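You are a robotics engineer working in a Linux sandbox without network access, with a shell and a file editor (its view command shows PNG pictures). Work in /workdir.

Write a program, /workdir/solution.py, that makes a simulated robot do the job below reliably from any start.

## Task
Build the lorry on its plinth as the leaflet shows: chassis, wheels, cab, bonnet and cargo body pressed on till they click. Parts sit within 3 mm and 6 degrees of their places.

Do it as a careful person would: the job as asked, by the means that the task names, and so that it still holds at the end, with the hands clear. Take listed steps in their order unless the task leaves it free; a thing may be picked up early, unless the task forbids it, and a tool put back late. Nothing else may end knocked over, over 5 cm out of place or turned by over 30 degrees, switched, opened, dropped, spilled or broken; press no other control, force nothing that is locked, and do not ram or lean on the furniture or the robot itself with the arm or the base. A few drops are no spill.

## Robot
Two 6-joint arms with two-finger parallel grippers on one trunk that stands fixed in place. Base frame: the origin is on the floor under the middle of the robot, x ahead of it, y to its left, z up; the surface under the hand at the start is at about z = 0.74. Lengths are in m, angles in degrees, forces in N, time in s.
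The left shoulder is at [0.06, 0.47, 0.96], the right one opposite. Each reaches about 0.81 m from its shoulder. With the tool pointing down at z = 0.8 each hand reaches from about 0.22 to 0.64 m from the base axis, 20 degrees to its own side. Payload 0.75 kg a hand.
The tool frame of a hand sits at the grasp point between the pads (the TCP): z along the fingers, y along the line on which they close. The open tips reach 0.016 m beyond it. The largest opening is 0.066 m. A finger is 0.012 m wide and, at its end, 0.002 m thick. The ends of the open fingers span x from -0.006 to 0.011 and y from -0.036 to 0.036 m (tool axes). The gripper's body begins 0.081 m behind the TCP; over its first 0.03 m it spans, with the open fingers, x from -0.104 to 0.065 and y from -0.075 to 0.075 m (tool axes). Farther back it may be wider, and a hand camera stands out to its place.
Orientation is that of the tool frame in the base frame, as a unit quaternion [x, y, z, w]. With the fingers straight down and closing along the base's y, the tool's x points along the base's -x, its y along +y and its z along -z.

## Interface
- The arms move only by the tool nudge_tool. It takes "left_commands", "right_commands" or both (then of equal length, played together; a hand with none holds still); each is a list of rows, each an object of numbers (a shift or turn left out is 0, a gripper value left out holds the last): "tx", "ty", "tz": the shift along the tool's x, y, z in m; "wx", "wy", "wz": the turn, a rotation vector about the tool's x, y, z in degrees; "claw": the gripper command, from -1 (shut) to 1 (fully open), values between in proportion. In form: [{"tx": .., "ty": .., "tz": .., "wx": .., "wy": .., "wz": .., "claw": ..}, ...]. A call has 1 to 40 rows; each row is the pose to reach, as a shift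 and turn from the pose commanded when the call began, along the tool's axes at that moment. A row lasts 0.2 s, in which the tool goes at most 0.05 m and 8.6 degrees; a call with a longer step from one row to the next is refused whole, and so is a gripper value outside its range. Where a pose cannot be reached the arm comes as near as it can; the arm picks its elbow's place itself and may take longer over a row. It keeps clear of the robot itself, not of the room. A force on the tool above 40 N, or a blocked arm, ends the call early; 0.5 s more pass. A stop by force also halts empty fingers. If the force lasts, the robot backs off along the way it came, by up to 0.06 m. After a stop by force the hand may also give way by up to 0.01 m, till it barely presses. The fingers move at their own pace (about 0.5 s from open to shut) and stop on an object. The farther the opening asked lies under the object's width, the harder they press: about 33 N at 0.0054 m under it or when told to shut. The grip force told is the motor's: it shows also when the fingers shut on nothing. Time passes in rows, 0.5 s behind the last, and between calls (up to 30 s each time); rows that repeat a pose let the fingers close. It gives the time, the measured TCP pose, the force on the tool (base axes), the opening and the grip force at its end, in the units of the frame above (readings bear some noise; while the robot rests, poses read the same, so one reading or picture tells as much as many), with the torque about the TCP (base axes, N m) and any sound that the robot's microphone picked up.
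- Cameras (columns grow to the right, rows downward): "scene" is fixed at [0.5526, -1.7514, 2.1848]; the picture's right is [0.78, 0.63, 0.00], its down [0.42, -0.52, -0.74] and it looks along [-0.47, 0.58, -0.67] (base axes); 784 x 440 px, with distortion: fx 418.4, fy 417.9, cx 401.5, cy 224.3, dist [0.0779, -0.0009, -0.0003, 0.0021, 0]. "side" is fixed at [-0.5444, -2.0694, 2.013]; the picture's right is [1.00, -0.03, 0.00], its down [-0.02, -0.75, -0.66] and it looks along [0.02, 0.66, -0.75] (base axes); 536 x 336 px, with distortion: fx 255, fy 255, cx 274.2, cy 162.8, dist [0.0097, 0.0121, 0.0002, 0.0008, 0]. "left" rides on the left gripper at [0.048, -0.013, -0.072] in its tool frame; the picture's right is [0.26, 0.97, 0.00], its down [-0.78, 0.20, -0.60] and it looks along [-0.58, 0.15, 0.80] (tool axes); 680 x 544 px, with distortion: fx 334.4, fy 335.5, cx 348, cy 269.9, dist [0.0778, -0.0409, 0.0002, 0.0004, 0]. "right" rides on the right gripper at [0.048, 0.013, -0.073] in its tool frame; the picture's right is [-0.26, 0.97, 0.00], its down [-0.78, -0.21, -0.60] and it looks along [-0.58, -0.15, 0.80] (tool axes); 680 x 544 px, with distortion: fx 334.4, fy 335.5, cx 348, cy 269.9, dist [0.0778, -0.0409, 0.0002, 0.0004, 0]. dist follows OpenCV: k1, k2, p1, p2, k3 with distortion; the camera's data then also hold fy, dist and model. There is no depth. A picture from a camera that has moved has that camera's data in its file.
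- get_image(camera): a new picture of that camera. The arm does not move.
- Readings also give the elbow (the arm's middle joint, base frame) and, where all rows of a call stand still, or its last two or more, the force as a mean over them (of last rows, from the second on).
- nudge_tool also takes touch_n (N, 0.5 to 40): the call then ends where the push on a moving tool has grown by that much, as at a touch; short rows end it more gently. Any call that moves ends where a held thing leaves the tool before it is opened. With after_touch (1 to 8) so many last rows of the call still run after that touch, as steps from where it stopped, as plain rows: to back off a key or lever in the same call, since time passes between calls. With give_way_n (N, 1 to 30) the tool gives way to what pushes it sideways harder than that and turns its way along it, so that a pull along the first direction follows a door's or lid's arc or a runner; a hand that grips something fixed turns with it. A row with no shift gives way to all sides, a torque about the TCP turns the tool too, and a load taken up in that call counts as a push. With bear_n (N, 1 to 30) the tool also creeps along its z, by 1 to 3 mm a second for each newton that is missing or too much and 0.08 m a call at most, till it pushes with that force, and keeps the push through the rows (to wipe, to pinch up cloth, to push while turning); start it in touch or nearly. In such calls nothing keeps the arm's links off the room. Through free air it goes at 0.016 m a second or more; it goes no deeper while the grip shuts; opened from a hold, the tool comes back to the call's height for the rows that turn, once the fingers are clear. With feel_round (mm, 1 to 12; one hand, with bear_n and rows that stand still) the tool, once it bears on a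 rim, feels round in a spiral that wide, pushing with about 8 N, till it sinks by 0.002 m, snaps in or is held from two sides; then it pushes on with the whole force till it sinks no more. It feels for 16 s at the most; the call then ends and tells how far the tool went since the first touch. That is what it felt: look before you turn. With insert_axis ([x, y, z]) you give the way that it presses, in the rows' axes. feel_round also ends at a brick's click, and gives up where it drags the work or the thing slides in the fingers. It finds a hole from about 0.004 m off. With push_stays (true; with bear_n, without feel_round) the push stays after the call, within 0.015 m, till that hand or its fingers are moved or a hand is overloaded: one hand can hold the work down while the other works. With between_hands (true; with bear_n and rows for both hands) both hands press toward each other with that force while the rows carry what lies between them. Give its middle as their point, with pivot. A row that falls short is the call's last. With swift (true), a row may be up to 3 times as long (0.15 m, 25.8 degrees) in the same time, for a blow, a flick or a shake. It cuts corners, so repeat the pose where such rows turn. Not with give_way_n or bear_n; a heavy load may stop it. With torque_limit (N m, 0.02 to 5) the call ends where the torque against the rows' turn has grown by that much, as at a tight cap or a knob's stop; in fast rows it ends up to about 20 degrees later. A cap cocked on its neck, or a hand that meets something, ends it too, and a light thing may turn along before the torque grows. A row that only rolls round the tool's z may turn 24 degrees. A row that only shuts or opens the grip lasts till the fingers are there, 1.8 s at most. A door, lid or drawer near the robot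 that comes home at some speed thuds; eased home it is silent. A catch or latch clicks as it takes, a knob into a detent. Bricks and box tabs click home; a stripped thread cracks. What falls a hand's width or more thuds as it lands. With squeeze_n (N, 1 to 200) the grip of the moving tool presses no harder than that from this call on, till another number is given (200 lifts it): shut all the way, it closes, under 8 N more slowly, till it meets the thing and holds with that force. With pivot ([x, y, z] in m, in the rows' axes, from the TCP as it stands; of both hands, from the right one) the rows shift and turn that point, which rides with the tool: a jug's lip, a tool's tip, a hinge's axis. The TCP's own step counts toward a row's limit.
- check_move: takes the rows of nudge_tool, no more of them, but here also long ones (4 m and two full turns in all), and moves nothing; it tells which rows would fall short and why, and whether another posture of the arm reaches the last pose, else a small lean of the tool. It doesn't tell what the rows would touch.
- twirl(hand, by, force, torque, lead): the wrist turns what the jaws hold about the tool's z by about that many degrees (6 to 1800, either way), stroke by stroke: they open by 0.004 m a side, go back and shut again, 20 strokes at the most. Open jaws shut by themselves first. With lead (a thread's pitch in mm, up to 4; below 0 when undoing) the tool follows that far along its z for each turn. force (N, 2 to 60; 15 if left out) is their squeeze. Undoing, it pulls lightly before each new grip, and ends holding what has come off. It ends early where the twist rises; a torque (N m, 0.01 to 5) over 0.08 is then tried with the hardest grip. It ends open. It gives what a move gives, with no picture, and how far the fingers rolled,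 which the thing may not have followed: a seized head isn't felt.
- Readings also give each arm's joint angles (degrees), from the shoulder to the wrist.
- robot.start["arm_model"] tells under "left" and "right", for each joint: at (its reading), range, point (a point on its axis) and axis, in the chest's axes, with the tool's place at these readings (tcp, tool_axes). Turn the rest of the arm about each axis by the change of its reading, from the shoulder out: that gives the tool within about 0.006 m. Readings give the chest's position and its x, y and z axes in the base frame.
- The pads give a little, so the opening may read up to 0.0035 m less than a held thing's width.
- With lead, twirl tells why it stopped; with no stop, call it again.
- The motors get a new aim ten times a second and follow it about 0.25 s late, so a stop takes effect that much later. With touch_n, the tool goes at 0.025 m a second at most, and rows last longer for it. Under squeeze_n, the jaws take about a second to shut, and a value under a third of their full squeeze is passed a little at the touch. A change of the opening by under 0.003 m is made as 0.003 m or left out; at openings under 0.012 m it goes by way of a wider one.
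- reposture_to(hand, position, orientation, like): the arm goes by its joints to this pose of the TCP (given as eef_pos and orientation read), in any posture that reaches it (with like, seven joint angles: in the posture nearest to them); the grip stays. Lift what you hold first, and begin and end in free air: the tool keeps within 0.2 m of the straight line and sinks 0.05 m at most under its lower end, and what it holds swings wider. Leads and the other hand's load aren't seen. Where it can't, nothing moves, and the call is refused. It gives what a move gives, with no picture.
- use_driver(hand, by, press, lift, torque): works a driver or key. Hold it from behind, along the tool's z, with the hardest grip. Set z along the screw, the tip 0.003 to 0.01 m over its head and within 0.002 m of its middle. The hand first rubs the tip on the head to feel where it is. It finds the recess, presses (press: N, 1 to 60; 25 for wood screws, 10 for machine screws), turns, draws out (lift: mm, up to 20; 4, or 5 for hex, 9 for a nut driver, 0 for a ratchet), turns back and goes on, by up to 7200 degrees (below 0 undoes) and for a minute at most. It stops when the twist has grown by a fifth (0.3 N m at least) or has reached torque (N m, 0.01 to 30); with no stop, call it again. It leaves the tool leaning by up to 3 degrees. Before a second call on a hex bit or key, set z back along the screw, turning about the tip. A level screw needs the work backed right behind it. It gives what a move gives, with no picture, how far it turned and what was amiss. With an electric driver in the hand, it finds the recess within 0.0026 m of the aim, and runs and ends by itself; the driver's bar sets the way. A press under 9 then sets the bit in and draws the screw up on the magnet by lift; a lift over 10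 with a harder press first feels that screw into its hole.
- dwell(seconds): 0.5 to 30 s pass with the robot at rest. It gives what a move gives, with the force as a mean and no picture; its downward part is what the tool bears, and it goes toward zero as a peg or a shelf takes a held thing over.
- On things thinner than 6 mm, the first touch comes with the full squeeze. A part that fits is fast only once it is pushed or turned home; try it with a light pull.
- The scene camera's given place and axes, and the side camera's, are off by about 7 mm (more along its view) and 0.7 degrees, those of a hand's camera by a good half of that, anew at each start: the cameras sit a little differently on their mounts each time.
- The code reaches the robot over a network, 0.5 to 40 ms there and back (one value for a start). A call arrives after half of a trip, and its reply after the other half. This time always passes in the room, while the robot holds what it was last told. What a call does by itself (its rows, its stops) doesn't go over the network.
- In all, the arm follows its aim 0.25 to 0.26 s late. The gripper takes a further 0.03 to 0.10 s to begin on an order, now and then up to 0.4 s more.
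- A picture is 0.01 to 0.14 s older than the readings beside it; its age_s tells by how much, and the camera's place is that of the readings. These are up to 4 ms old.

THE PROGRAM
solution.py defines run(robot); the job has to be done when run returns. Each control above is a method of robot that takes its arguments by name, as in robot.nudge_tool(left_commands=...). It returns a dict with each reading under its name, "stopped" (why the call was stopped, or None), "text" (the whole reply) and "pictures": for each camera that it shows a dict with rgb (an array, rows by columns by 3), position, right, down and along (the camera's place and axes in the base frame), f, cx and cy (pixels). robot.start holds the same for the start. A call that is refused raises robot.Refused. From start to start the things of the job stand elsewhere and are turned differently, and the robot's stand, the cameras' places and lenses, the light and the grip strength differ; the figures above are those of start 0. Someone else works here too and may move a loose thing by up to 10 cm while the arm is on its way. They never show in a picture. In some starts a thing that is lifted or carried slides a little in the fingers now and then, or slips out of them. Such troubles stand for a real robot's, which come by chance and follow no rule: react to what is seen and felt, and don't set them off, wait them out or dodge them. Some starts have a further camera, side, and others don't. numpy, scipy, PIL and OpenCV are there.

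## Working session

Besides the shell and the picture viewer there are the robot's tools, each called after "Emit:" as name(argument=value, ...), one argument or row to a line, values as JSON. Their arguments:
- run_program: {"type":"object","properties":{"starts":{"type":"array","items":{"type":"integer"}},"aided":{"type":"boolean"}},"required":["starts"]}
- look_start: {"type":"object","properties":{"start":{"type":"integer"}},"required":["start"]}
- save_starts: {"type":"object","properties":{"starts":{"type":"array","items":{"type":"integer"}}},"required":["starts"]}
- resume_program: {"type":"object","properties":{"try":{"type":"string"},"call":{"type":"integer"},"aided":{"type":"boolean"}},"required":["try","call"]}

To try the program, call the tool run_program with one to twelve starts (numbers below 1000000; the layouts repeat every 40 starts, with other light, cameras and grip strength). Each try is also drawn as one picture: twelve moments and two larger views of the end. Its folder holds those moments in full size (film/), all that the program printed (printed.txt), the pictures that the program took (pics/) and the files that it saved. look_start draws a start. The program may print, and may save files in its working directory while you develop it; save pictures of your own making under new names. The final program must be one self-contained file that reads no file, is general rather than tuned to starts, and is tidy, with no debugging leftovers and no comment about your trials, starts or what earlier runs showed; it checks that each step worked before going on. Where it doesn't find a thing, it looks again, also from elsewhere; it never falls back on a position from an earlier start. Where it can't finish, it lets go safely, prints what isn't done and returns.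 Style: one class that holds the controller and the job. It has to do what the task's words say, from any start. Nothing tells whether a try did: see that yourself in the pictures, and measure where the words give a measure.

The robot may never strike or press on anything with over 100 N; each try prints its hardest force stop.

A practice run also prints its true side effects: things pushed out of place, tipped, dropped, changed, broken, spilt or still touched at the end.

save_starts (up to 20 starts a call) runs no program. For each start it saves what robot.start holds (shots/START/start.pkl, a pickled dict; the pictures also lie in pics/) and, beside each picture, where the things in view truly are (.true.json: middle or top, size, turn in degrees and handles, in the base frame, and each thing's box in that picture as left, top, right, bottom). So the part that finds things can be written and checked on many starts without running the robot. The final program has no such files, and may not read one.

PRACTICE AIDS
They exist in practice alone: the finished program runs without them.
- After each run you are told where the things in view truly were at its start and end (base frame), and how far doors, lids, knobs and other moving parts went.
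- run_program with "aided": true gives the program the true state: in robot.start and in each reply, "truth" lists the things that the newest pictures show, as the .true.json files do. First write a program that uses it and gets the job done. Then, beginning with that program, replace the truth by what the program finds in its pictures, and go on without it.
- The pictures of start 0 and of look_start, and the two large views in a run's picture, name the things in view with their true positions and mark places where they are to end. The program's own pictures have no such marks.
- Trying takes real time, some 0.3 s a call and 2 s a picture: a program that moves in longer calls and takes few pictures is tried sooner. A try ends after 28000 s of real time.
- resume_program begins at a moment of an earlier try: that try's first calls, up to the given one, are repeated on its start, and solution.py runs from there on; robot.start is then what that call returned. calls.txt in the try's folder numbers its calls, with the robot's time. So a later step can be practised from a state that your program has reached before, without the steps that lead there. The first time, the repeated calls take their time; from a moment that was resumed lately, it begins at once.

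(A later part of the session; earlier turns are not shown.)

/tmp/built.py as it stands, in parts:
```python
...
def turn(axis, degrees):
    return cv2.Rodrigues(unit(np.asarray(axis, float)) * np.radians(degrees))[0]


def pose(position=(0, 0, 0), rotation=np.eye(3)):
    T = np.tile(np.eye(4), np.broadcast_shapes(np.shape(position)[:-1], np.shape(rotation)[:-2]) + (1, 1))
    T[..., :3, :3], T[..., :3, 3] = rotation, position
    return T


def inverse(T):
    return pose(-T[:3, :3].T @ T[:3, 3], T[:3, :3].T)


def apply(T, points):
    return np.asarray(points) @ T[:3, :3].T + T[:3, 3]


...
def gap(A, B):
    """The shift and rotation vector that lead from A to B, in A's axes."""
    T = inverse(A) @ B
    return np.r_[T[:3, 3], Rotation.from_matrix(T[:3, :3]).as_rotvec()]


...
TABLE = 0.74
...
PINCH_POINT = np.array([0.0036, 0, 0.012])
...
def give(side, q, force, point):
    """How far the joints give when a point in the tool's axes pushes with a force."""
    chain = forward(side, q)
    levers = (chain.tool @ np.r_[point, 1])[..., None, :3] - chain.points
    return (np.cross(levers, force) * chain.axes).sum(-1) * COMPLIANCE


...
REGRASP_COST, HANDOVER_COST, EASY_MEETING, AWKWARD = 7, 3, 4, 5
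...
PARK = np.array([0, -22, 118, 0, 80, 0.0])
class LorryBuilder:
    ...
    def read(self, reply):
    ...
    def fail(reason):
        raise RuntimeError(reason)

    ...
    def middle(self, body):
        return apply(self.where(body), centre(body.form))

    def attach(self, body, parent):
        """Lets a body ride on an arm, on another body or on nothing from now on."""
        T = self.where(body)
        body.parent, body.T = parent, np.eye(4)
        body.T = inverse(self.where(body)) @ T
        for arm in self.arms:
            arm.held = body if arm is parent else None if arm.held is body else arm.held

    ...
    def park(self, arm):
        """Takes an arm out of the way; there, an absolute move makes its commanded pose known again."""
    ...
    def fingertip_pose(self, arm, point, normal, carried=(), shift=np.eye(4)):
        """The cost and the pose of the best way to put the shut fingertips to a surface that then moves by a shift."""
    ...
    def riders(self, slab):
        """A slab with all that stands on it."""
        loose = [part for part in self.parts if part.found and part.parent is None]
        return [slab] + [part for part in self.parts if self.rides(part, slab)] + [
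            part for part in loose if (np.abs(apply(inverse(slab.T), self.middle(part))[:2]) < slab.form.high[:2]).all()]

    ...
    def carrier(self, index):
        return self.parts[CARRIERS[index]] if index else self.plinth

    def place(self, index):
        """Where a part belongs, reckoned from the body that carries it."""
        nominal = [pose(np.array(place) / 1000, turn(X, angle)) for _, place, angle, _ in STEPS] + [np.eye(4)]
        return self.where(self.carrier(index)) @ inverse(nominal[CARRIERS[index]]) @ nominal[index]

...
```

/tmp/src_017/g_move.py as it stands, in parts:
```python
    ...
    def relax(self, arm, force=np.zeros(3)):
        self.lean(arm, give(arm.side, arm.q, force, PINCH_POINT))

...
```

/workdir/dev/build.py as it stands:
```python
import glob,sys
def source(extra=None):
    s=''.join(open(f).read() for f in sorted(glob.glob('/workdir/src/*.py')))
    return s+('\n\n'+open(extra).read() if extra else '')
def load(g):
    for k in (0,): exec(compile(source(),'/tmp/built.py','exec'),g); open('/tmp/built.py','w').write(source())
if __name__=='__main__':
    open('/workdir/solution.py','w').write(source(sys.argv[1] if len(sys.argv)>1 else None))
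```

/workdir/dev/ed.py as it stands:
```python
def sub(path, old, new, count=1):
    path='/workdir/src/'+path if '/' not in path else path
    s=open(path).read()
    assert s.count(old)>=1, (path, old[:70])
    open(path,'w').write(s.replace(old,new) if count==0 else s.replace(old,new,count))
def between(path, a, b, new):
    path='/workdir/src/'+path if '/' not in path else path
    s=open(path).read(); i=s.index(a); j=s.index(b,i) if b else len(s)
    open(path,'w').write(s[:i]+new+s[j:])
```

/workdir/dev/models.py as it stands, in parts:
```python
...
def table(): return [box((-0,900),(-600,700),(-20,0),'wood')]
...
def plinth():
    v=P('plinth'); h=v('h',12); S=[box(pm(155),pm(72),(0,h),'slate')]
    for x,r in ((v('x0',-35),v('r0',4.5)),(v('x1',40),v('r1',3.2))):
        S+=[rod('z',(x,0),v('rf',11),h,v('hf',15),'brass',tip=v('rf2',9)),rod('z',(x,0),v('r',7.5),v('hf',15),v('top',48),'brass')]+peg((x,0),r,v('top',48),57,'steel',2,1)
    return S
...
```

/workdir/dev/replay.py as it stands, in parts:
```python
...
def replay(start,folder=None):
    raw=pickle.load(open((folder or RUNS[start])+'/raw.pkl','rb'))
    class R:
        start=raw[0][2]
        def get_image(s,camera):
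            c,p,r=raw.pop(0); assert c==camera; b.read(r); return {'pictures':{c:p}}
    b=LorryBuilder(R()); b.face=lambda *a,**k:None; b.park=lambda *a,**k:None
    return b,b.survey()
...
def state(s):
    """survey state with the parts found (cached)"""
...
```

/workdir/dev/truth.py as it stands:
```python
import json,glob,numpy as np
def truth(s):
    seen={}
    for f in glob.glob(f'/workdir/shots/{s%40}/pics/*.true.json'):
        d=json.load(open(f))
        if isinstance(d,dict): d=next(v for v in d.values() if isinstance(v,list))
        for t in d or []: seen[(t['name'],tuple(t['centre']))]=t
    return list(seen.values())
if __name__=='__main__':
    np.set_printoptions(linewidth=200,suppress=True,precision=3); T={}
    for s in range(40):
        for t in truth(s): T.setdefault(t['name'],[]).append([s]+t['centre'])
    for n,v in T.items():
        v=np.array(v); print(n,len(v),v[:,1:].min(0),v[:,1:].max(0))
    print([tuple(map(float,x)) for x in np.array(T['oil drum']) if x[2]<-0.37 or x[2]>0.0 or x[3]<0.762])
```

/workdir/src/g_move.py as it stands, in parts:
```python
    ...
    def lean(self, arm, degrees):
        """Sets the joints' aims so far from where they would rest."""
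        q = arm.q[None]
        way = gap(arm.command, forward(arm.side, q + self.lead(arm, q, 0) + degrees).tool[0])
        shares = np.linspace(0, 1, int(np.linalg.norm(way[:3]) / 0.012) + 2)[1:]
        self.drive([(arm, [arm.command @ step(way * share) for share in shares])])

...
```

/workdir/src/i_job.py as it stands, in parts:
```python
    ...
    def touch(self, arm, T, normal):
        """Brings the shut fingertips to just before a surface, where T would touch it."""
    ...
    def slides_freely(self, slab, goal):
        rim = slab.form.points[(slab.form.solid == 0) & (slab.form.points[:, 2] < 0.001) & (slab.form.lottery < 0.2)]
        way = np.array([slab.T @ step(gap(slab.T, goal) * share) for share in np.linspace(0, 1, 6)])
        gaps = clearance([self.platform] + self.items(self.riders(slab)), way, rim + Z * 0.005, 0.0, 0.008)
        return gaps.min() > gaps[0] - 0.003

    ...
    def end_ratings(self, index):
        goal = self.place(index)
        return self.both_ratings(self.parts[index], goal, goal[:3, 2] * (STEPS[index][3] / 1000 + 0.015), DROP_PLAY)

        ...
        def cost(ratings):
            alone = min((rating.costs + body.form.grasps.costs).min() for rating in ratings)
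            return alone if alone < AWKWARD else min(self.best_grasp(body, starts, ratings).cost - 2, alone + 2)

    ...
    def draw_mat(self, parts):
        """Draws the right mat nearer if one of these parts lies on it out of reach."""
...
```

```bash
cd /workdir; grep -n "def relax" -A14 dev/bak/src_024/g_move.py; grep -n "def lean" -A12 dev/bak/src_024/g_move.py; diff dev/bak/src_024/g_move.py src/g_move.py
```

```text
118:    def relax(self, arm, force=np.zeros(3)):
119-        self.lean(arm, give(arm.side, arm.q, force, PINCH_POINT))
120-
121-    def band(self, arm):
122-        """The middle and the half width of the leads within which an arm's joints stick."""
123-        middle, edge = self.lead(arm, np.array([arm.q] * 2), np.c_[0:2])
124-        return middle, 0.85 * (edge - middle)
125-
126-    def steer(self, arm, point, wanted, bias):
127-        """The plain shift of the command that makes the sticking joints move a point as wanted, and their changes."""
128-        rates, (middle, half) = point_rates(arm.side, arm.q, point), self.band(arm)
129-        lead, shift = np.clip(joints_for(arm.side, arm.command) - arm.q - middle - bias, -half, half), np.zeros(3)
130-        for reach in (0.002, 0.001, 0.0005, 0.0002):
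131-            shifts = shift + reach * self.scatter
132-            leads = lead + shifts @ np.linalg.inv(rates)[:, :3].T
113:    def lean(self, arm, degrees):
114-        """Sets the joints' aims so far from where they would rest."""
115-        q = arm.q[None]
116-        self.drive([(arm, forward(arm.side, q + self.lead(arm, q, 0) + degrees).tool)])
117-
118-    def relax(self, arm, force=np.zeros(3)):
119-        self.lean(arm, give(arm.side, arm.q, force, PINCH_POINT))
120-
121-    def band(self, arm):
122-        """The middle and the half width of the leads within which an arm's joints stick."""
123-        middle, edge = self.lead(arm, np.array([arm.q] * 2), np.c_[0:2])
124-        return middle, 0.85 * (edge - middle)
125-
103,104c103,105
<         """Pushes straight along a way, harder and harder, till it clicks or gives way; tells whether it clicked."""
<         start, extra, clicks = self.tool(arm), np.zeros(3), self.clicks
---
>         """Pushes along a way, harder and harder, till it clicks or gives way; level pushes slant down, never up."""
>         start, extra, sounds = self.tool(arm), np.zeros(3), self.snaps + self.pops
>         slanted = way - Z * 0.25 * (1 + way[2])
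107c108
<             if self.clicks > clicks or np.linalg.norm(shift) > 0.008:
---
>             if self.snaps + self.pops > sounds or np.linalg.norm(shift) > 0.008:
109,111c110,111
<             self.exert(arm, pose(way * (shift @ way)) @ start, way * force + extra, point)
<             extra = np.clip(extra + 0.6 * np.clip(way * force + arm.force, -5, 5), -10, 10)
<         return self.clicks > clicks
---
>             self.exert(arm, pose(way * (shift @ way)) @ start, slanted * force + extra, point)
>             extra = np.clip(extra + 0.6 * np.clip(slanted * force + arm.force, -5, 5), -10, (10, 10, -10 * way[2]))
116,119c116,118
<         self.drive([(arm, forward(arm.side, q + self.lead(arm, q, 0) + degrees).tool)])
< 
<     def relax(self, arm, force=np.zeros(3)):
<         self.lean(arm, give(arm.side, arm.q, force, PINCH_POINT))
---
>         way = gap(arm.command, forward(arm.side, q + self.lead(arm, q, 0) + degrees).tool[0])
>         shares = np.linspace(0, 1, int(np.linalg.norm(way[:3]) / 0.012) + 2)[1:]
>         self.drive([(arm, [arm.command @ step(way * share) for share in shares])])
```

```bash
cd /workdir; cat > /tmp/e1.py <<'EOF'
from ed import *
sub('g_move.py','''    def band(self, arm):
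''','''    def relax(self, arm, force=np.zeros(3)):
        self.lean(arm, give(arm.side, arm.q, force, PINCH_POINT))

    def band(self, arm):
''')
EOF
dev/py /tmp/e1.py; python3 -m pyflakes --version 2>&1 | head -1; python3 - <<'EOF'
import re,glob
src=''.join(open(f).read() for f in sorted(glob.glob('/workdir/src/*.py')))
defs=set(re.findall(r'def (\w+)',src)); attrs=set(re.findall(r'self\.(\w+)\(',src))
print(attrs-defs); print([d for d in defs if len(re.findall(r'\b'+d+r'\b',src))<2])
EOF
(timeout 560 dev/py dry.py 13 > /tmp/d13.txt 2>&1 &) ; timeout 550 dev/py dry.py 6 > /tmp/d6.txt 2>&1; sleep 20; cat /tmp/d13.txt /tmp/d6.txt
```

```text
python3.13: No module named pyflakes
{'trace', 'note', 'setback', 'skips'}
['__init__', 'build']
    6 0 chassis: plan left 0.7 regrasp False hands 0 [-3.6  0.  30.5] [  0. 165.   0.]
   34 1 wheel: plan left 0.7 regrasp False hands 0 [11.4 -0.   5.1] [-135.3   -0.   118.7]
   95 2 wheel: plan left 0.8 regrasp False hands 0 [-10.7   0.    6.6] [  0. 105.   0.]
  152 3 wheel: plan right 1.1 regrasp False hands 0 [-8.6  0.   9.1] [  0. 120.   0.]
  211 4 wheel: plan right 1.5 regrasp False hands 0 [-12.5  -0.   -0.4] [142.8   0.  109.6]
  282 5 radiator: plan left 0.4 regrasp False hands 0 [ 0.  -6.6 40.7] [-119.3 -119.3  -15.7]
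  313 6 engine: plan left 0.6 regrasp False hands 0 [ 3.6  0.  27. ] [  0. 180.   0.]
  349 7 cab: plan left 7.2 regrasp False hands 1 [ 5.6 54.1 18. ] [ 80.9 -46.7 -46.7]
  414 8 bonnet: plan left 0.4 regrasp False hands 0 [ 7.6  0.  47. ] [  0. 180.   0.]
  460 9 steering: plan left 1.8 regrasp False hands 0 [ 5.1  0.  46.9] [  -0.  -172.5   -0. ]
  499 10 seat: plan left 8.3 regrasp False hands 1 [-9.7 -0.   1.1] [100.    0.  149.7]
  564 11 seat: plan left 9.0 regrasp False hands 1 [-7.3 -0.  -1.2] [ 79.6   0.  161.4]
  635 12 windscreen: plan right 1.2 regrasp False hands 0 [-0.   7.9 38.7] [ 114.9 -114.9   22.9]
  674 13 roof: plan right 5.8 regrasp False hands 0 [ 0.  -7.9 16.2] [-114.9 -114.9  -22.9]
  706 14 tank: station [-117.1   -1.6   -0. ] [-0.  -0.   0.3]
  706 14 tank: shove plinth [-117.1   -1.6   -0. ] [-0.  -0.   0.3]
  716 14 tank: SETBACK RuntimeError('no way to take hold of the plinth') 
    at persist><lambda>>fit>shove>shove
  716 14 tank: station [-117.1   -1.6   -0. ] [-0.  -0.   0.3]
  716 14 tank: shove plinth [-117.1   -1.6   -0. ] [-0.  -0.   0.3]
  716 14 tank: SETBACK RuntimeError('no way to take hold of the plinth') 
    at persist><lambda>>fit>shove>shove
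  716 14 tank: station [-117.1   -1.6   -0. ] [-0.  -0.   0.3]
  716 14 tank: shove plinth [-117.1   -1.6   -0. ] [-0.  -0.   0.3]
  716 14 tank: SETBACK RuntimeError('no way to take hold of the plinth') 
    at persist><lambda>>fit>shove>shove
    6 survey: shove right mat [-40.   -0.4  -0. ] [0. 0. 0.]
   43 0 chassis: plan left 0.5 regrasp False hands 0 [-2.   0.  30.4] [  0.  172.5   0. ]
   68 1 wheel: plan left 0.8 regrasp False hands 0 [11.4 -0.   5.1] [-135.3   -0.   118.7]
  131 2 wheel: plan left 0.7 regrasp False hands 0 [11.4 -0.   5.1] [-135.3   -0.   118.7]
  189 3 wheel: plan right 1.3 regrasp False hands 0 [-9.7  0.   7.9] [  0.  112.5   0. ]
  258 4 wheel: plan right 1.7 regrasp False hands 0 [ 9.7 -0.   7.9] [-149.7   -0.   100. ]
  321 5 radiator: plan left 0.5 regrasp False hands 0 [ 0.  -2.  42.4] [123.4 123.4  -8.1]
  357 6 engine: plan left 0.5 regrasp False hands 0 [ 5.1  0.  26.4] [  -0.  -172.5   -0. ]
  391 7 cab: plan left 0.5 regrasp False hands 0 [-0.   6.6 45.7] [ 119.3 -119.3   15.7]
  423 8 bonnet: plan left 0.3 regrasp False hands 0 [ 7.6  0.  47. ] [  0. 180.   0.]
  469 9 steering: plan left 1.5 regrasp False hands 0 [ 3.6  0.  47.5] [  0. 180.   0.]
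  512 10 seat: plan left 4.8 regrasp False hands 0 [-5.5 -0.  44.9] [166.3   0.   68.9]
  546 11 seat: plan left 4.5 regrasp False hands 0 [-5.5 -0.  44.9] [166.3   0.   68.9]
  577 12 windscreen: plan right 1.1 regrasp False hands 0 [ 0.  -9.1 37.6] [-110.4 -110.4  -29.6]
  615 13 roof: plan right 7.0 regrasp False hands 0 [-0.  -2.9 18.7] [-110.4  110.4   29.6]
  649 14 tank: station [-116.7  -17.8   -0. ] [-0.  -0.   8.4]
  649 14 tank: shove plinth [-116.7  -17.8   -0. ] [-0.  -0.   8.4]
  699 14 tank: plan left 1.2 regrasp False hands 0 [-9.6 -0.  31.7] [178.5   0.   23.5]
  732 15 cargo: plan right 1.2 regrasp False hands 0 [ -6.6 -48.2  39.7] [178.5   0.   23.5]
  790 16 drum: plan right 3.4 regrasp False hands 0 [ 9.1  0.  38.6] [  -0. -150.   -0.]
  822 17 drum: plan right 3.5 regrasp False hands 0 [-11.   -0.   35.9] [166.3   0.   68.9]
  861 18 wheel: plan right 6.9 regrasp True hands 0 [-5.1 -0.  11.4] [179.6   0.   11.8]
  888 18 wheel: plan left 2.8 regrasp False hands 0 [-0.4 -0.  12.5] [-178.5   -0.    23.5]
  925 19 tailgate: plan right 4.1 regrasp False hands 0 [ -0.  -25.9  30. ] [-100.8  100.8   41.8]
  958 end: shove plinth [118.    0.6   0. ] [ 0.   0.  -8.4]
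 1006 end: shove right mat [40.   0.4  0. ] [ 0. -0.  0.]
START 6 cpu 154 sim 1050 calls 593
```

```bash
cd /workdir; cat /tmp/d13.txt | tail -5; cat > /tmp/p3.py <<'EOF'
exec(open('/workdir/dev/replay.py').read())
b=state(13)
for a in b.arms: a.q=PARK.copy()
for i in range(14):
    p=b.parts[i]; T=b.place(i); p.T=T; b.attach(p,b.carrier(i)); p.fitted=True
print(b.plinth.T[:3,3],[m.T[:3,3] for m in b.mats], b.table[1][:3,3])
slab=b.plinth; start=slab.T; half=slab.form.highs[0]; riders=b.riders(slab)
for dx in (-0.117,-0.09,-0.06):
  goal=start@pose((dx,0,0))
  for x in (0.03, 0, -0.03, -0.06, -0.1, -0.14):
    print(dx,x,[round(b.fingertip_pose(arm, apply(start, (x, half[1] * arm.side, half[2] * 0.58)), start[:3,1]*arm.side, riders, goal @ inverse(start))[0],1) for arm in b.arms])
for p in b.parts[14:]: print(p.kind,b.middle(p))
EOF
dev/py /tmp/p3.py
```

```text
    at persist><lambda>>fit>shove>shove
  716 14 tank: station [-117.1   -1.6   -0. ] [-0.  -0.   0.3]
  716 14 tank: shove plinth [-117.1   -1.6   -0. ] [-0.  -0.   0.3]
  716 14 tank: SETBACK RuntimeError('no way to take hold of the plinth') 
    at persist><lambda>>fit>shove>shove
[0.47 0.04 0.74] [array([0.46, 0.33, 0.74]), array([ 0.45, -0.24,  0.74])] [0.46 0.33 0.74]
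-0.117 0.03 [np.float64(1.3), np.float64(inf)]
-0.117 0 [np.float64(1.3), np.float64(inf)]
-0.117 -0.03 [np.float64(1.3), np.float64(inf)]
-0.117 -0.06 [np.float64(1.3), np.float64(inf)]
-0.117 -0.1 [np.float64(1.4), np.float64(inf)]
-0.117 -0.14 [np.float64(2.2), np.float64(inf)]
-0.09 0.03 [np.float64(1.3), np.float64(inf)]
-0.09 0 [np.float64(1.2), np.float64(inf)]
-0.09 -0.03 [np.float64(1.3), np.float64(inf)]
-0.09 -0.06 [np.float64(1.3), np.float64(inf)]
-0.09 -0.1 [np.float64(1.3), np.float64(inf)]
-0.09 -0.14 [np.float64(1.4), np.float64(2.1)]
-0.06 0.03 [np.float64(1.3), np.float64(3.5)]
-0.06 0 [np.float64(1.2), np.float64(inf)]
-0.06 -0.03 [np.float64(1.2), np.float64(inf)]
-0.06 -0.06 [np.float64(1.3), np.float64(inf)]
-0.06 -0.1 [np.float64(1.3), np.float64(inf)]
-0.06 -0.14 [np.float64(1.4), np.float64(1.9)]
tank [0.62 0.45 0.76]
cargo [ 0.39 -0.12  0.77]
drum [ 0.51 -0.08  0.77]
drum [ 0.53 -0.37  0.77]
wheel [ 0.28 -0.3   0.76]
tailgate [ 0.55 -0.26  0.76]
```

```bash
cd /workdir; cat src/b_parts.py; cat src/d_arm.py
```

```text
# ---------------------------------------------------------------- the kit (millimetres; x to the lorry's rear, z up)

# Log brightness and two log colour ratios of each paint, and how much light and shade spread them.
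PALETTE = dict(
    mat=(4.5, -0.33, -0.02, 0.45, 0.07, 0.08), wood=(5.1, 0.10, -0.31, 0.35, 0.06, 0.08),
    slate=(4.8, -0.04, 0.03, 0.4, 0.06, 0.07), brass=(4.2, 0.21, -1.05, 0.6, 0.12, 0.35),
    steel=(5.1, -0.02, -0.05, 0.6, 0.08, 0.1), black=(4.25, -0.045, 0.0, 0.45, 0.07, 0.08),
    hole=(3.5, -0.08, -0.06, 0.45, 0.15, 0.25), tan=(4.95, 0.16, -0.51, 0.45, 0.07, 0.1),
    floor=(4.35, 0.21, -0.56, 0.45, 0.07, 0.12), glass=(4.8, -0.2, 0.13, 0.45, 0.07, 0.12),
    red=(4.6, 0.83, -0.5, 0.45, 0.2, 0.16), grey=(5.0, -0.07, 0.02, 0.4, 0.06, 0.07),
    iron=(4.55, -0.08, 0.01, 0.45, 0.07, 0.08), leather=(4.3, 0.37, -0.46, 0.45, 0.1, 0.12),
    olive=(4.35, -0.085, -0.42, 0.45, 0.06, 0.12), blue=(4.5, -0.47, 0.68, 0.5, 0.12, 0.16),
    cream=(5.35, 0.02, -0.14, 0.35, 0.06, 0.08), amber=(4.85, 0.42, -0.73, 0.45, 0.2, 0.28),
    stand=(4.45, 0.16, -0.52, 0.5, 0.08, 0.13), tyre=(3.95, -0.02, -0.01, 0.45, 0.07, 0.08),
    grille=(4.0, -0.05, -0.18, 0.55, 0.14, 0.2), finger=(3.8, 0.0, -0.02, 0.5, 0.07, 0.09))
PAINTS = list(PALETTE)
TONES, SPREADS = np.array(list(PALETTE.values()), np.float32).reshape(-1, 2, 3).transpose(1, 0, 2)


def span(half, middle=0.0):
    return middle - half, middle + half


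def peg(at, radius, low, high, paint):
    return [rod('z', at, radius, low, high - 1.5, paint), rod('z', at, radius, high - 1.5, high, paint, radius - 0.8)]


def hole(at, radius, level):
    return rod('z', at, radius, level - 0.02, level + 0.02, 'hole')


def bevelled(a, b, top, bottom=0.01):
    """The outline of a rectangle with its upper and lower corners cut."""
    return [(a[0] + bottom, b[0]), (a[1] - bottom, b[0]), (a[1], b[0] + bottom), (a[1], b[1] - top),
            (a[1] - top, b[1]), (a[0] + top, b[1]), (a[0], b[1] - top), (a[0], b[0] + bottom)]


def mat_solids(side):
    """A parts mat with its wheel cradles and, on the right, the slotted holders."""
    solids = [prism('z', bevelled(span(165), span(165), 4.7, 4.7), 0, 8, 'mat')]
    for offset in (-1, 1):
        solids += [box(span(21, x), span(1.9, 128.2 * side + 11.7 * offset), (8, 25.4), 'stand') for x in CRADLES]
        solids += [box(span(2.8, x + 5.8 * offset), span(30, -18), (8, 16.7), 'stand') for x in HOLDERS if side < 0]
    return solids


def furniture_solids():
    """From the left mat's middle: the table, the leaflet and the shirt at its back, and the wall at its side."""
    leaflet = prism('y', [(215, 0), (400, 0), (400, 275), (350, 275)], -1100, 325, 'cream')
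    return ([box((-205, 450), (-1100, 325), (-30, 0), 'wood')], [leaflet, box((192, 400), (-50, 200), (0, 85), 'cream')],
            [box((-700, 450), (325, 600), (0, 900), 'cream')])


def kit_solids():
    kit = {}
    kit['plinth'] = [box(span(155), span(72), (0, 11.7), 'slate')]
    for x, radius in ((-34.8, 4.7), (40.4, 3.3)):
        kit['plinth'] += [rod('z', (x, 0), 10.7, 11.7, 16.3, 'brass', 8), rod('z', (x, 0), 7.9, 16.3, 48, 'brass')]
        kit['plinth'] += peg((x, 0), radius, 48, 57, 'steel')
    kit['chassis'] = [box((-138.4, 144), span(19.9), (14.2, 24), 'black'),
                      box((-144, -138.4), span(43.7), (14.8, 22.8), 'black'), hole((-33, 0), 5.2, 24), hole((42, 0), 3.7, 24)]
    for x in (-98.1, 87.4):
        kit['chassis'] += [prism('y', bevelled(span(7, x), span(7, 7.6), 3.5, 3.5), -30.3, 30.3, 'black'),
                           rod('y', (x, 7.6), 3.3, -44.2, 44.2, 'steel')]
    for x, y, radius in ((-130.3, 12, 2.8), (-130.3, -12, 2.8), (-106.2, 0, 3.3), (-82.1, 0, 2.3), (-47.9, 0, 3.3),
                         (-11.9, 0, 2.3), (13.1, 12, 2.8), (13.1, -12, 2.8), (62.1, 0, 3.3), (122.2, 0, 2.3)):
        kit['chassis'].append(rod('z', (x, y), radius, 24, 32, 'black', radius - 0.4))
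    kit['wheel'] = [rod('z', (0, 0), 25.9, -6.6, 6.6, 'tyre'), rod('z', (0, 0), 15.2, 9, 9.15, 'tan'), hole((0, 0), 4, -9.1)]
    kit['wheel'] += mirrored([rod('z', (0, 0), 25.9, 6.6, 9.1, 'tyre', 23)], 'z')
    kit['radiator'] = [prism('x', bevelled(span(22), (0, 44.2), 6.1), -6.1, 6.1, 'tan'), rod('z', (0, 0), 2.9, 44, 46.8, 'steel'),
                       box(span(6.12), span(18), (6.6, 37.3), 'grille')]
    kit['engine'] = [box(span(21.9), span(12.9), (0, 24.1), 'iron'), box((-20.1, 7.8), span(9), (24.1, 30.3), 'red'),
                     rod('z', (15.3, 0), 6, 24.1, 35, 'black')]
    kit['cab'] = [box(span(29.9), span(45.9), (0, 8.8), 'tan'), box((-20.9, 26.6), span(43.1), (1, 8.9), 'floor'),
                  box((-30, -20.9), span(46), (0.1, 43.9), 'tan'), box((26.6, 30), span(46), (0.1, 72), 'tan'),
                  box((-27.7, -23.3), span(42.3), (43, 43.92), 'floor'), box((26.58, 30.02), span(22), (50.1, 64.1), 'black'),
                  hole((-18.8, 0), 3.4, 8.9), hole((17, 0), 2.5, 8.9), rod('z', (-11.8, -20.9), 2.4, 8.9, 18, 'black')]
    kit['cab'] += mirrored([box(span(29), (43.1, 46.05), (0.1, 35.9), 'tan'), box((18.3, 29.9), (38.1, 45.9), (0.1, 71.9), 'tan'),
                            rod('z', (23.6, 40.1), 2.4, 71.9, 79, 'tan'), rod('z', (11.8, 14.8), 2, 8.9, 17.5, 'floor'),
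                            rod('z', (11.8, 26.8), 2, 8.9, 17.5, 'floor')])
    kit['bonnet'] = [prism('x', bevelled(span(23.4), (43.7, 50), 6.2), -28.3, 35.3, 'tan')]
    kit['bonnet'] += mirrored([box((-28.3, 35.3), (20.4, 23.4), (0, 43.7), 'tan'), box((-28.2, 35.2), (17, 20.4), (6, 43.7), 'tan'),
                               rod('x', (40, 27.7), 5.2, -21.9, -15, 'black', 3), rod('x', (40, 27.7), 5, -22.2, -21.9, 'steel')])
    for (x0, z0), (x1, z1) in (((-35, 12.2), (-23, 22.2)), ((-23, 22.2), (19.1, 22.2)), ((19.1, 22.2), (35.2, 7.1))):
        kit['bonnet'] += mirrored([prism('y', [(x0, z0), (x1, z1), (x1, z1 - 2.5), (x0, z0 - 2.5)], 23.4, 52.1, 'black')])
    kit['steering'] = [rod('z', (0, 0), 7.45, 0, 3, 'black'), rod('z', (0, 0), 7.45, 3, 5, 'black', 4.9),
                       rod('z', (0, 0), 4.9, 5, 33.5, 'black'), rod('z', (0, 0), 4, 33.5, 36.1, 'black')]
    rim = rod('y', (9.65, 37), 1.9, 0, 0, 'black')[0]
    kit['steering'] += [(rim @ turn(Z, angle), rim @ turn(Z, angle + 22.5), 'black') for angle in np.arange(0, 360, 22.5)]
    kit['seat'] = [box(span(12), span(12.7), (0, 9.7), 'black'), prism('y', bevelled(span(12), (9.7, 15.5), 2), -13, 13, 'leather'),
                   prism('y', bevelled((5.1, 12), (13, 44), 1.9), -12.2, 12.2, 'leather')]
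    kit['windscreen'] = [box(span(2), span(42), (0, 38), 'tan')] + mirrored([box(span(2.02), (1.7, 37.9), (15, 35.1), 'glass')])
    kit['roof'] = [prism('x', [(-46, 0), (46, 0), (46, 8.2), (42.3, 11.6), (15.1, 13.6), (-15.1, 13.6), (-42.3, 11.6), (-46, 8.2)],
                         -29, 29, 'cream')] + [box((-28.2, -22.2), span(2.9, y), (12.6, 16), 'amber') for y in (-13, 0, 13)]
    kit['tank'] = [box(span(8.6), span(18.9), (0, 10), 'black'), prism('y', bevelled(span(9.9), (9.4, 31), 3.7, 3.7), -28, 28, 'grey')]
    kit['tank'] += mirrored([prism('y', bevelled(span(10.1), (9.2, 31.2), 3.8, 3.8), 15.5, 18.6, 'black')])
    kit['cargo'] = [box(span(60), span(49.9), (12.3, 15.9), 'olive'), box((-60.01, -56.1), span(50.01), (12.3, 48), 'olive'),
                    box(span(48), span(20), (0, 12.3), 'olive')] + peg((20, 0), 3.4, 15.9, 29.2, 'steel')
    kit['cargo'] += mirrored([box(span(59.9), (46.4, 50), (12.3, 40.1), 'olive'), box((49, 51.9), (42.2, 46.4), (15.9, 40), 'olive'),
                              box((56.7, 59.8), (42.2, 46.4), (15.9, 40), 'olive')] + peg((-35, 22), 3.6, 15.9, 26.1, 'olive'))
    kit['drum'] = [rod('z', (0, 0), 13.8, 0.05, 42.6, 'blue'), rod('z', (0, 0), 14.6, 0, 1.4, 'blue')]
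    kit['tailgate'] = [box(span(2), span(46), (0, 26), 'olive')] + mirrored([box(span(2.02), (27.9, 38.2), (17.4, 23.4), 'red')])
    return kit


CRADLES, HOLDERS = (-118.1, -28), (98.3, 140.3)
ROUND = ('wheel', 'steering', 'drum')
REVERSIBLE = ('radiator', 'windscreen', 'tank', 'tailgate')
# The steps that end with a click, each with the point on its part where a fingertip can press it home.
CLICKS = {0: (3, 0, 24), 7: (0, 0, 8.9), 8: (3, 0, 50), 15: (0, 0, 15.9), **dict.fromkeys((1, 2, 3, 4), (0, 0, 9.1))}

# The leaflet's steps: part, its place on the plinth, its turn about x there, and the depth to which it engages.
STEPS = [('chassis', (-1.7, 0, 33.8), 0, 9),
         ('wheel', (-99.8, 41.1, 41.4), -90, 12.2), ('wheel', (85.7, 41.1, 41.4), -90, 12.2),
         ('wheel', (-99.8, -41.1, 41.4), 90, 12.2), ('wheel', (85.7, -41.1, 41.4), 90, 12.2),
         ('radiator', (-132, 0, 57.8), 0, 8), ('engine', (-95.9, 0, 57.8), 0, 8), ('cab', (-30.7, 0, 57.8), 0, 8),
         ('bonnet', (-96.8, 0, 51.8), 0, 50), ('steering', (-42.5, -20.9, 66.7), 0, 9),
         ('seat', (-18.9, -20.8, 66.7), 0, 9), ('seat', (-18.9, 20.8, 66.7), 0, 9), ('windscreen', (-56.2, 0, 91.8), 0, 10),
         ('roof', (-30.2, 0, 129.8), 0, 7), ('tank', (11.4, 0, 57.8), 0, 8), ('cargo', (85.4, 0, 57.8), 0, 8),
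         ('drum', (50.4, 22, 73.7), 0, 10), ('drum', (50.4, -22, 73.7), 0, 10), ('wheel', (105.4, 0, 82.8), 0, 13),
         ('tailgate', (139.7, 0, 73.7), 0, 24)]
CARRIERS = [-1] + [0] * 8 + [7] * 5 + [0] * 2 + [15] * 4
ON_RIGHT_MAT = (3, 4, 12, 13, 15, 16, 17, 18, 19)
FINDING_ORDER = (1, 2, 3, 4, 12, 19, 0, 7, 8, 15, 13, 18, 16, 17, 14, 6, 5, 10, 11, 9)
# The steps whose parts come in a cradle or holder: the place on the mat and the turn about x.
STANDS = {1: ((-118.1, 128.2, 34), -90), 2: ((-28, 128.2, 34), -90), 3: ((-118.1, -128.2, 34), 90),
          4: ((-28, -128.2, 34), 90), 12: ((140.3, -18, 8), 0), 19: ((98.3, -18, 8), 0)}

# Where each part can be pinched: the point between the fingertips, the closing axis, the width and a cost.
PINCHES = dict(
    chassis=[((x, 0, 18), Y, 39.8, abs(x + 4) / 20) for x in (-24, -4, 16)],
    wheel=[((0, 0, 0), Y, 51.8, 0), ((0, 0, 2), Y, 51.8, 0.5), ((0, 17, 0), Z, 18.2, 3)],
    radiator=[((0, 0, 30), X, 12.2, 0), ((0, 0, 28), Y, 44, 0.3), ((0, 0, 12), X, 12.2, 1), ((0, 0, 12), Y, 44, 1.3)],
    engine=[((0, 0, 15), Y, 25.8, 0), ((0, 0, 15), X, 43.8, 0.3)],
    cab=[((0, 0, 35), X, 60, 0), ((-25.5, 0, 34), X, 9.1, 0.6), ((28.3, 0, 62), X, 3.4, 1.5)]
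    + [((0, y, 34), X, 60, 2) for y in (-32, 32)] + [((x, y, 29), Y, 3, 1.5) for x in (-2, 8) for y in (-44.5, 44.5)]
    + [((x, y, 18), Z, 35.9, 2.5) for x in (-11, -3) for y in (-45, 45)],
    bonnet=[((4, 0, 35), Y, 46.8, 0)] + [((x, 0, 46.8), Z, 6.3, 3) for x in (-21, 28)],
    steering=[((0, 0, 35.5), Y, 23.2, 0), ((0, 0, 20), Y, 9.8, 1), ((0, 0, 12), Y, 9.8, 1.5)],
    seat=[((7.5, 0, 38), Y, 24.4, 0), ((5.5, 0, 39), Y, 24.4, 0.4), ((0, 0, 9), Y, 26, 0.5),
          ((8.5, 0, 33), X, 6.9, 0.5), ((0, 0, 7), X, 24, 0.5)],
    windscreen=[((0, y, 29), X, 4, abs(y) / 40) for y in (-24, 0, 24)]
    + [((x, y, 19), Z, 38, 1) for x in (-2.3, 2.3) for y in (-16, 16)],
    roof=[((0, y, 6.5), X, 58, abs(y) / 30) for y in (-20, 0, 20)],
    tank=[((x, 0, 21), Y, 56, abs(x) / 10) for x in (-3, 0, 3)] + [((0, 0, 21), X, 19.8, 0)],
    cargo=[((-58, y, 37), X, 3.9, 0.2 + abs(y) / 40) for y in (-20, 0, 20)] + [((0, 0, 5), Y, 40, 2)]
    + [((x, y, 29), Y, 3.6, abs(x) / 40) for x in (-25, 0, 25) for y in (-48.2, 48.2)],
    drum=[((0, 0, 30), Y, 28, 0), ((0, 0, 21), Y, 28, 0.3), ((0, 0, 11), Y, 28, 1), ((0, 6, 21.3), Z, 42.6, 2)],
    tailgate=[((0, y, 19), X, 4, abs(y) / 40) for y in (-20, 0, 20)]
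    + [((x, y, 13), Z, 26, 1) for x in (-2.3, 2.3) for y in (-18, 18)])


# ---------------------------------------------------------------- the arm (side 1 is the left one; degrees)

TABLE = 0.74
UPPER_ARM, FOREARM, HAND, CRANK = 0.30594, 0.3, 0.1997, 11.31
JOINT_LOW, JOINT_HIGH = np.array([-100, -95, 22, -140, 9, -170]), np.array([120, 68, 165, 140, 122, 170])
JOINT_ZERO = np.array([0, 0.09, -0.11, 0, 0.04, -0.06])
FULL_OPENING = 0.066
PINCH_POINT = np.array([0.0036, 0, 0.012])
TIP_CORNERS = np.array([[x, y, 0.0157] for x in (-0.0014, 0.0086) for y in (-0.002, 0.002)])
# How far each joint gives under load, in degrees per N m.
COMPLIANCE = np.array([0.39, 0.145, 0.18, 0.8, 0.32, 4.5])
# The share of its aim's lead that a joint makes up in one call while it sticks.
CREEPING = np.array([0.045, 0.025, 0.08, 0.06, 0.06, 0.06])


def about(axis, degrees):
    """Turns about a unit axis by any array of angles."""
    K, angles = np.cross(np.eye(3), axis), np.radians(degrees)[..., None, None]
    return np.eye(3) + np.sin(angles) * K + (1 - np.cos(angles)) * (K @ K)


def forward(side, q):
    """The tool pose for one or many sets of joint angles, with each joint's axis and a point on it."""
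    q = np.asarray(q, float)
    waist = about(Z, -side * q[..., 0])
    fore = waist @ about(Y, q[..., 1] + q[..., 2])
    rolled = fore @ about(Z, -side * q[..., 3])
    tool = np.tile(np.eye(4), q.shape[:-1] + (1, 1))
    tool[..., :3, :3] = rolled @ about(Y, q[..., 4]) @ about(Z, -side * q[..., 5])
    shoulder = np.zeros(q.shape[:-1] + (3,)) + [0.06, 0.47 * side, 0.96]
    elbow = shoulder + (waist @ about(Y, q[..., 1] + CRANK))[..., 2] * UPPER_ARM
    wrist = elbow + fore[..., 2] * FOREARM
    tool[..., :3, 3] = wrist + tool[..., :3, 2] * HAND
    axes = [-side * waist[..., 2], waist[..., 1], waist[..., 1], -side * fore[..., 2], rolled[..., 1], -side * tool[..., :3, 2]]
    return Record(tool=tool, axes=np.stack(axes, -2), points=np.stack([shoulder, shoulder, elbow, wrist, wrist, wrist], -2))


def joints_for(side, T):
    """Joint angles for one or many tool poses; out of reach, the elbow comes out straight."""
    wrist = T[..., :3, 3] - T[..., :3, 2] * HAND - [0.06, 0.47 * side, 0.96]
    cosine = ((wrist ** 2).sum(-1) - UPPER_ARM ** 2 - FOREARM ** 2) / (2 * UPPER_ARM * FOREARM)
    bend = np.arccos(np.clip(cosine, -1, 1))
    waist = np.degrees(np.arctan2(wrist[..., 1], wrist[..., 0]))
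    lift = np.degrees(np.arctan2(np.hypot(wrist[..., 0], wrist[..., 1]), wrist[..., 2])
                      - np.arctan2(FOREARM * np.sin(bend), UPPER_ARM + FOREARM * np.cos(bend)))
    M = np.swapaxes(about(Z, waist) @ about(Y, lift + np.degrees(bend)), -1, -2) @ T[..., :3, :3]
    roll, pitch, spin = np.degrees([np.arctan2(M[..., 1, 2], M[..., 0, 2]), np.arccos(np.clip(M[..., 2, 2], -1, 1)),
                                    np.arctan2(M[..., 2, 1], -M[..., 2, 0])])
    return np.stack([-side * waist, lift - CRANK, np.degrees(bend) + CRANK, -side * roll, pitch, -side * spin], -1)


def point_rates(side, q, point):
    """How far a point in the tool's axes moves, and how far the tool turns, for a degree of each joint."""
    chain = forward(side, q)
    return np.radians(np.c_[np.cross(chain.axes, apply(chain.tool, point) - chain.points), chain.axes].T)


def fused(side, T, angles):
    """The joint angles that best fit a rounded tool pose and rounded joint readings."""
    q = joints_for(side, T)
    rates = point_rates(side, q, np.zeros(3)) * np.repeat([1000, 50], 3)[:, None]
    return q + np.linalg.solve(rates.T @ rates + np.eye(6), np.clip(angles - q, -0.3, 0.3))


def joint_room(q):
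    return np.minimum(q - JOINT_LOW, JOINT_HIGH - q).min(-1)


def gravity_load(side, q):
    """The weight of the arm as a torque on each joint, per unit of the tool's reach."""
    chain = forward(side, q)
    masses = np.stack([chain.points[..., 2, :], chain.points[..., 3, :], chain.tool[..., :3, 3]], -2)
    carried = np.array([[0, 0, 0], [1.5, 1.2, 0.6], [0, 1.2, 0.6], [0, 0, 3], [0, 0, 3], [0, 0, 0]])
    levers = carried @ masses - carried.sum(1)[:, None] * chain.points
    return (np.cross(levers, -Z) * chain.axes).sum(-1)


def give(side, q, force, point):
    """How far the joints give when a point in the tool's axes pushes with a force."""
    chain = forward(side, q)
    levers = (chain.tool @ np.r_[point, 1])[..., None, :3] - chain.points
    return (np.cross(levers, force) * chain.axes).sum(-1) * COMPLIANCE


def downward_turns():
    """Tool orientations of all spins that lean by up to 50 degrees from straight down."""
    leans = [turn(Z, heading) @ turn(Y, 180 - lean) for lean in range(0, 51, 10) for heading in range(0, 360, 20 if lean else 360)]
    return (np.array(leans)[:, None] @ about(Z, np.arange(0, 360, 22.5))).reshape(-1, 3, 3)


def offering_poses():
    """Tool poses in the air between the arms, in which one hand may hold a part out to the other."""
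    turns = [Rotation.align_vectors([way], [Z])[0].as_matrix() for way in DIRECTIONS[DIRECTIONS[:, 2] < 0.2]]
    turns = (np.array(turns)[:, None] @ about(Z, np.arange(0, 360, 22.5))).reshape(-1, 3, 3)
    places = [(x, y, z) for x in (0.3, 0.36, 0.42) for y in (-0.12, -0.06, 0, 0.08, 0.18) for z in (0.86, 0.92, 0.98)]
    return pose(np.array(places)[:, None], turns).reshape(-1, 4, 4)


def shortlist(tools, costs, count):
    """The indices of the cheapest few tool poses that differ clearly from each other."""
    kept, left = [], np.argsort(costs)[:np.isfinite(costs).sum()]
    while len(left) and len(kept) < count:
        kept.append(left[0])
        left = left[np.linalg.norm((tools[left] - tools[left[0]]) * [1, 1, 1, 50], axis=(1, 2)) > 0.5]
    return np.array(kept, int)


def opening_for(width, play):
    return float(np.clip(width + 2 * play, 0.013, FULL_OPENING))


def camera_mount(side):
    u, _, v = np.linalg.svd(np.array([[0.257 * side, 0.9665, 0], [-0.775, 0.206 * side, -0.597], [-0.577, 0.153 * side, 0.802]]).T)
    return pose((0.0477, -0.0125 * side, -0.0725), u @ v)


def finger_solids():
    """One finger, with y counted outward from its tip's inner face."""
    cuts = [((-1.4, 8.6), (-0.1, 1.9), 15.7), ((-19.1, 17.9), (5, 23.3), -32), ((-26, 24.5), (6.5, 26), -41),
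            ((-27, 27.5), (7, 26.5), -48), ((-24, 23), (7.5, 26.5), -55), ((-24, 23), (7.5, 26.5), -78)]
    rings = [box(x, y, (z, z), 'finger')[0] for x, y, z in cuts]
    return [(a, b, 'finger') for a, b in zip(rings, rings[1:])]


def hand_solids():
    """Rail, motor, housing, camera and wrist."""
    return [box((-27, 25), span(78), (-101, -77), 'finger'), box((-40, 20), span(22), (-135, -101), 'finger'),
            box((-112, -40), span(23), (-138, -95), 'finger'), box((36, 68), span(26), (-93, -77), 'finger'),
            box((50, 68), span(26), (-77, -62), 'finger'), box(span(38), span(38), (-215, -135), 'finger')]


def skin(solids, spacing):
    """Points all over the faces of four-sided solids, in metres."""
    points = []
    for a, b, _ in solids:
        sizes = [max(np.linalg.norm(r[j] - r[0]) for r in (a, b)) for j in (1, 3)] + [np.linalg.norm(b[0] - a[0])]
        grid = np.stack(np.meshgrid(*[np.linspace(0, 1, int(size / spacing) + 2) for size in sizes]), -1).reshape(-1, 3)
        u, v, w = grid[(grid % 1 == 0).any(1)].T[..., None]
        low, high = (r[0] + u * (r[1] - r[0]) + v * (r[3] - r[0]) for r in (a, b))
        points.append(low + w * (high - low))
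    points = np.vstack(points) / 1000
    return points[cKDTree(points).indices]


def clearance(items, poses, points, radii, limit):
    """For balls that take each of many poses, the least gap to the (shape, pose) items, up to limit."""
    least, count = np.full(len(poses), limit), -(-len(points) // 40)
    picks = np.resize(np.arange(len(points)), (count, min(40, len(points))))
    points, radii = points[picks], np.broadcast_to(radii, len(points))[picks]
    middles = (points.min(1) + points.max(1)) / 2
    reaches = (np.linalg.norm(points - middles[:, None], axis=2) + radii).max(1)[:, None] + limit
    for form, T in items:
        relative = inverse(T) @ poses
        local = middles @ np.swapaxes(relative[:, :3, :3], 1, 2) + relative[:, None, :3, 3]
        k, group = np.nonzero(((local + reaches > form.low) & (local - reaches < form.high)).all(2) & (least[:, None] > -0.01))
        if not len(k):
            continue
        local = (points[group] @ np.swapaxes(relative[k, :3, :3], 1, 2) + relative[k, None, :3, 3]).reshape(-1, 3)
        k, radius = np.repeat(k, picks.shape[1]), radii[group].ravel()
        near = ((local > form.low - limit - radii.max()) & (local < form.high + limit + radii.max())).all(1)
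        k, radius, local = k[near], radius[near], local[near]
        for planes, low, high in zip(form.planes, form.lows, form.highs) if len(k) else ():
            near = ((local > low - limit - radius.max()) & (local < high + limit + radius.max())).all(1)
            np.minimum.at(least, k[near], (local[near] @ planes[:, :3].T - planes[:, 3]).max(1) - radius[near])
    return least


def sights_along(along, distance):
    """Ways to look at a point, each a direction, a distance and a cost, that come near the one that is wanted."""
    along = unit(along)
    leaning = [turn(axis, lean) @ along for axis in (X, Y, X + Y, X - Y) for lean in (-30, -15, 15, 30)]
    return [(direction, distance * scale, (1 - direction @ along) * 2500 + abs(scale - 1) * 300)
            for direction in leaning + [along] for scale in (1, 0.8, 1.25, 1.6)]
```

```bash
cd /workdir; cat > /tmp/e2.py <<'EOF'
from ed import *
between('i_job.py','''    def shove(self, slab, goal):
''','''        start, motion = slab.T, gap(slab.T, goal)
''','''    def holds(self, slab, goal):
        """Tool poses, in a slab's axes, that hold it by its edges on its way to a pose; None if there are none."""
        for arm in self.arms:
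            self.park(arm)
        riders, half, best = self.riders(slab), slab.form.highs[0], (np.inf, None)
        for x in (0, 0.03, -0.03, -0.06, 0.06, -0.1, -0.14):
            if x * x / half[1] < best[0] - 2.5:
                costs, tools = zip(*[self.fingertip_pose(
                    arm, apply(slab.T, (x, half[1] * arm.side, half[2] * 0.58)), slab.T[:3, 1] * arm.side, riders,
                    goal @ inverse(slab.T)) for arm in self.arms])
                best = min(best, (sum(costs) + x * x / half[1], tools), key=lambda option: option[0])
        return best[1] and [inverse(slab.T) @ T for T in best[1]]

    def shove(self, slab, goal):
        """Slides the plinth or a mat to a pose, held by its edges between the fingertips of both hands."""
        holds = self.holds(slab, goal) or self.fail('no way to take hold of the ' + slab.kind)
        riders, half, normals = self.riders(slab), slab.form.highs[0], [slab.T[:3, 1] * arm.side for arm in self.arms]
        for arm, hold, normal in zip(self.arms, holds, normals):
            self.touch(arm, slab.T @ hold, normal)
''')
between('i_job.py','''        best = cost(ends) - 1, None
''','''    def draw_mat(self, parts):
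''','''        present, options = cost(ends), []
        if present < AWKWARD:
            return None
        nearest = max(self.table[1][0, 3] - (0.14 if self.parts[8].fitted else 0.08), 0.35)
        between = (self.mats[0].T[1, 3] + self.mats[1].T[1, 3]) / 2
        for x in np.arange(nearest, max(here[0, 3] - 0.025, nearest + 0.001), 0.03):
            for aside, yaw in [(aside, yaw) for aside in (0, -0.02, 0.02) for yaw in (0, -8, 8)]:
                station = pose((x, between + aside, TABLE), turn(Z, yaw))
                if self.slides_freely(self.plinth, station):
                    self.plinth.T = station
                    options.append((cost(self.end_ratings(index)) + 20 * abs(aside) + 0.04 * abs(yaw), station))
                    self.plinth.T = here
            options.sort(key=lambda option: option[0])
            for worth, station in options:
                if worth < present - 1 and self.holds(self.plinth, station):
                    return station
            options = []
        return None

''')
EOF
dev/py /tmp/e2.py; grep -n "def better_station" -A34 src/i_job.py; grep -n "def shove" -A14 src/i_job.py
```

```text
362:    def better_station(self, index, starts, ends):
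363-        """Where to slide the plinth if a part's place is awkward to reach; None if it had best stay."""
364-        body, here = self.parts[index], self.plinth.T
365-
366-        def cost(ratings):
367-            alone = min((rating.costs + body.form.grasps.costs).min() for rating in ratings)
368-            return alone if alone < AWKWARD else min(self.best_grasp(body, starts, ratings).cost - 2, alone + 2)
369-
370-        present, options = cost(ends), []
371-        if present < AWKWARD:
372-            return None
373-        nearest = max(self.table[1][0, 3] - (0.14 if self.parts[8].fitted else 0.08), 0.35)
374-        between = (self.mats[0].T[1, 3] + self.mats[1].T[1, 3]) / 2
375-        for x in np.arange(nearest, max(here[0, 3] - 0.025, nearest + 0.001), 0.03):
376-            for aside, yaw in [(aside, yaw) for aside in (0, -0.02, 0.02) for yaw in (0, -8, 8)]:
377-                station = pose((x, between + aside, TABLE), turn(Z, yaw))
378-                if self.slides_freely(self.plinth, station):
379-                    self.plinth.T = station
380-                    options.append((cost(self.end_ratings(index)) + 20 * abs(aside) + 0.04 * abs(yaw), station))
381-                    self.plinth.T = here
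382-            options.sort(key=lambda option: option[0])
383-            for worth, station in options:
384-                if worth < present - 1 and self.holds(self.plinth, station):
385-                    return station
386-            options = []
387-        return None
388-
389-    def draw_mat(self, parts):
390-        """Draws the right mat nearer if one of these parts lies on it out of reach."""
391-        mat = self.mats[1]
392-
393-        def reach(body, shift):
394-            grasps = body.form.grasps
395-            tools = pose(shift) @ body.T @ grasps.twins @ grasps.tools[:, None]
396-            return min((self.awkwardness(arm, tools, Z * LIFT).min(1) + grasps.costs).min() for arm in self.arms)
69:    def shove(self, slab, goal):
70-        """Slides the plinth or a mat to a pose, held by its edges between the fingertips of both hands."""
71-        holds = self.holds(slab, goal) or self.fail('no way to take hold of the ' + slab.kind)
72-        riders, half, normals = self.riders(slab), slab.form.highs[0], [slab.T[:3, 1] * arm.side for arm in self.arms]
73-        for arm, hold, normal in zip(self.arms, holds, normals):
74-            self.touch(arm, slab.T @ hold, normal)
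75-        start, motion = slab.T, gap(slab.T, goal)
76-        drag = unit(goal[:3, 3] - start[:3, 3]) * half[2] * 450
77-        way = start @ np.array([step(motion * share) for share in np.linspace(0, 1, int(np.linalg.norm(motion[:3]) / 0.005) + 4)])
78-        for poses, squeeze, pull in ((way[:1], 0.4, 0), (way[:1], 1, 0), (way[1:], 1, 1), (way[-1:], 0, 0)):
79-            self.drive([(arm, self.track(arm, self.joints(arm, poses @ hold), 9, drag * pull - normal * SQUEEZE * squeeze)[0])
80-                        for arm, hold, normal in zip(self.arms, holds, normals)])
81-        for body in riders:
82-            if body.parent is None:
83-                body.T = goal @ inverse(start) @ body.T
```

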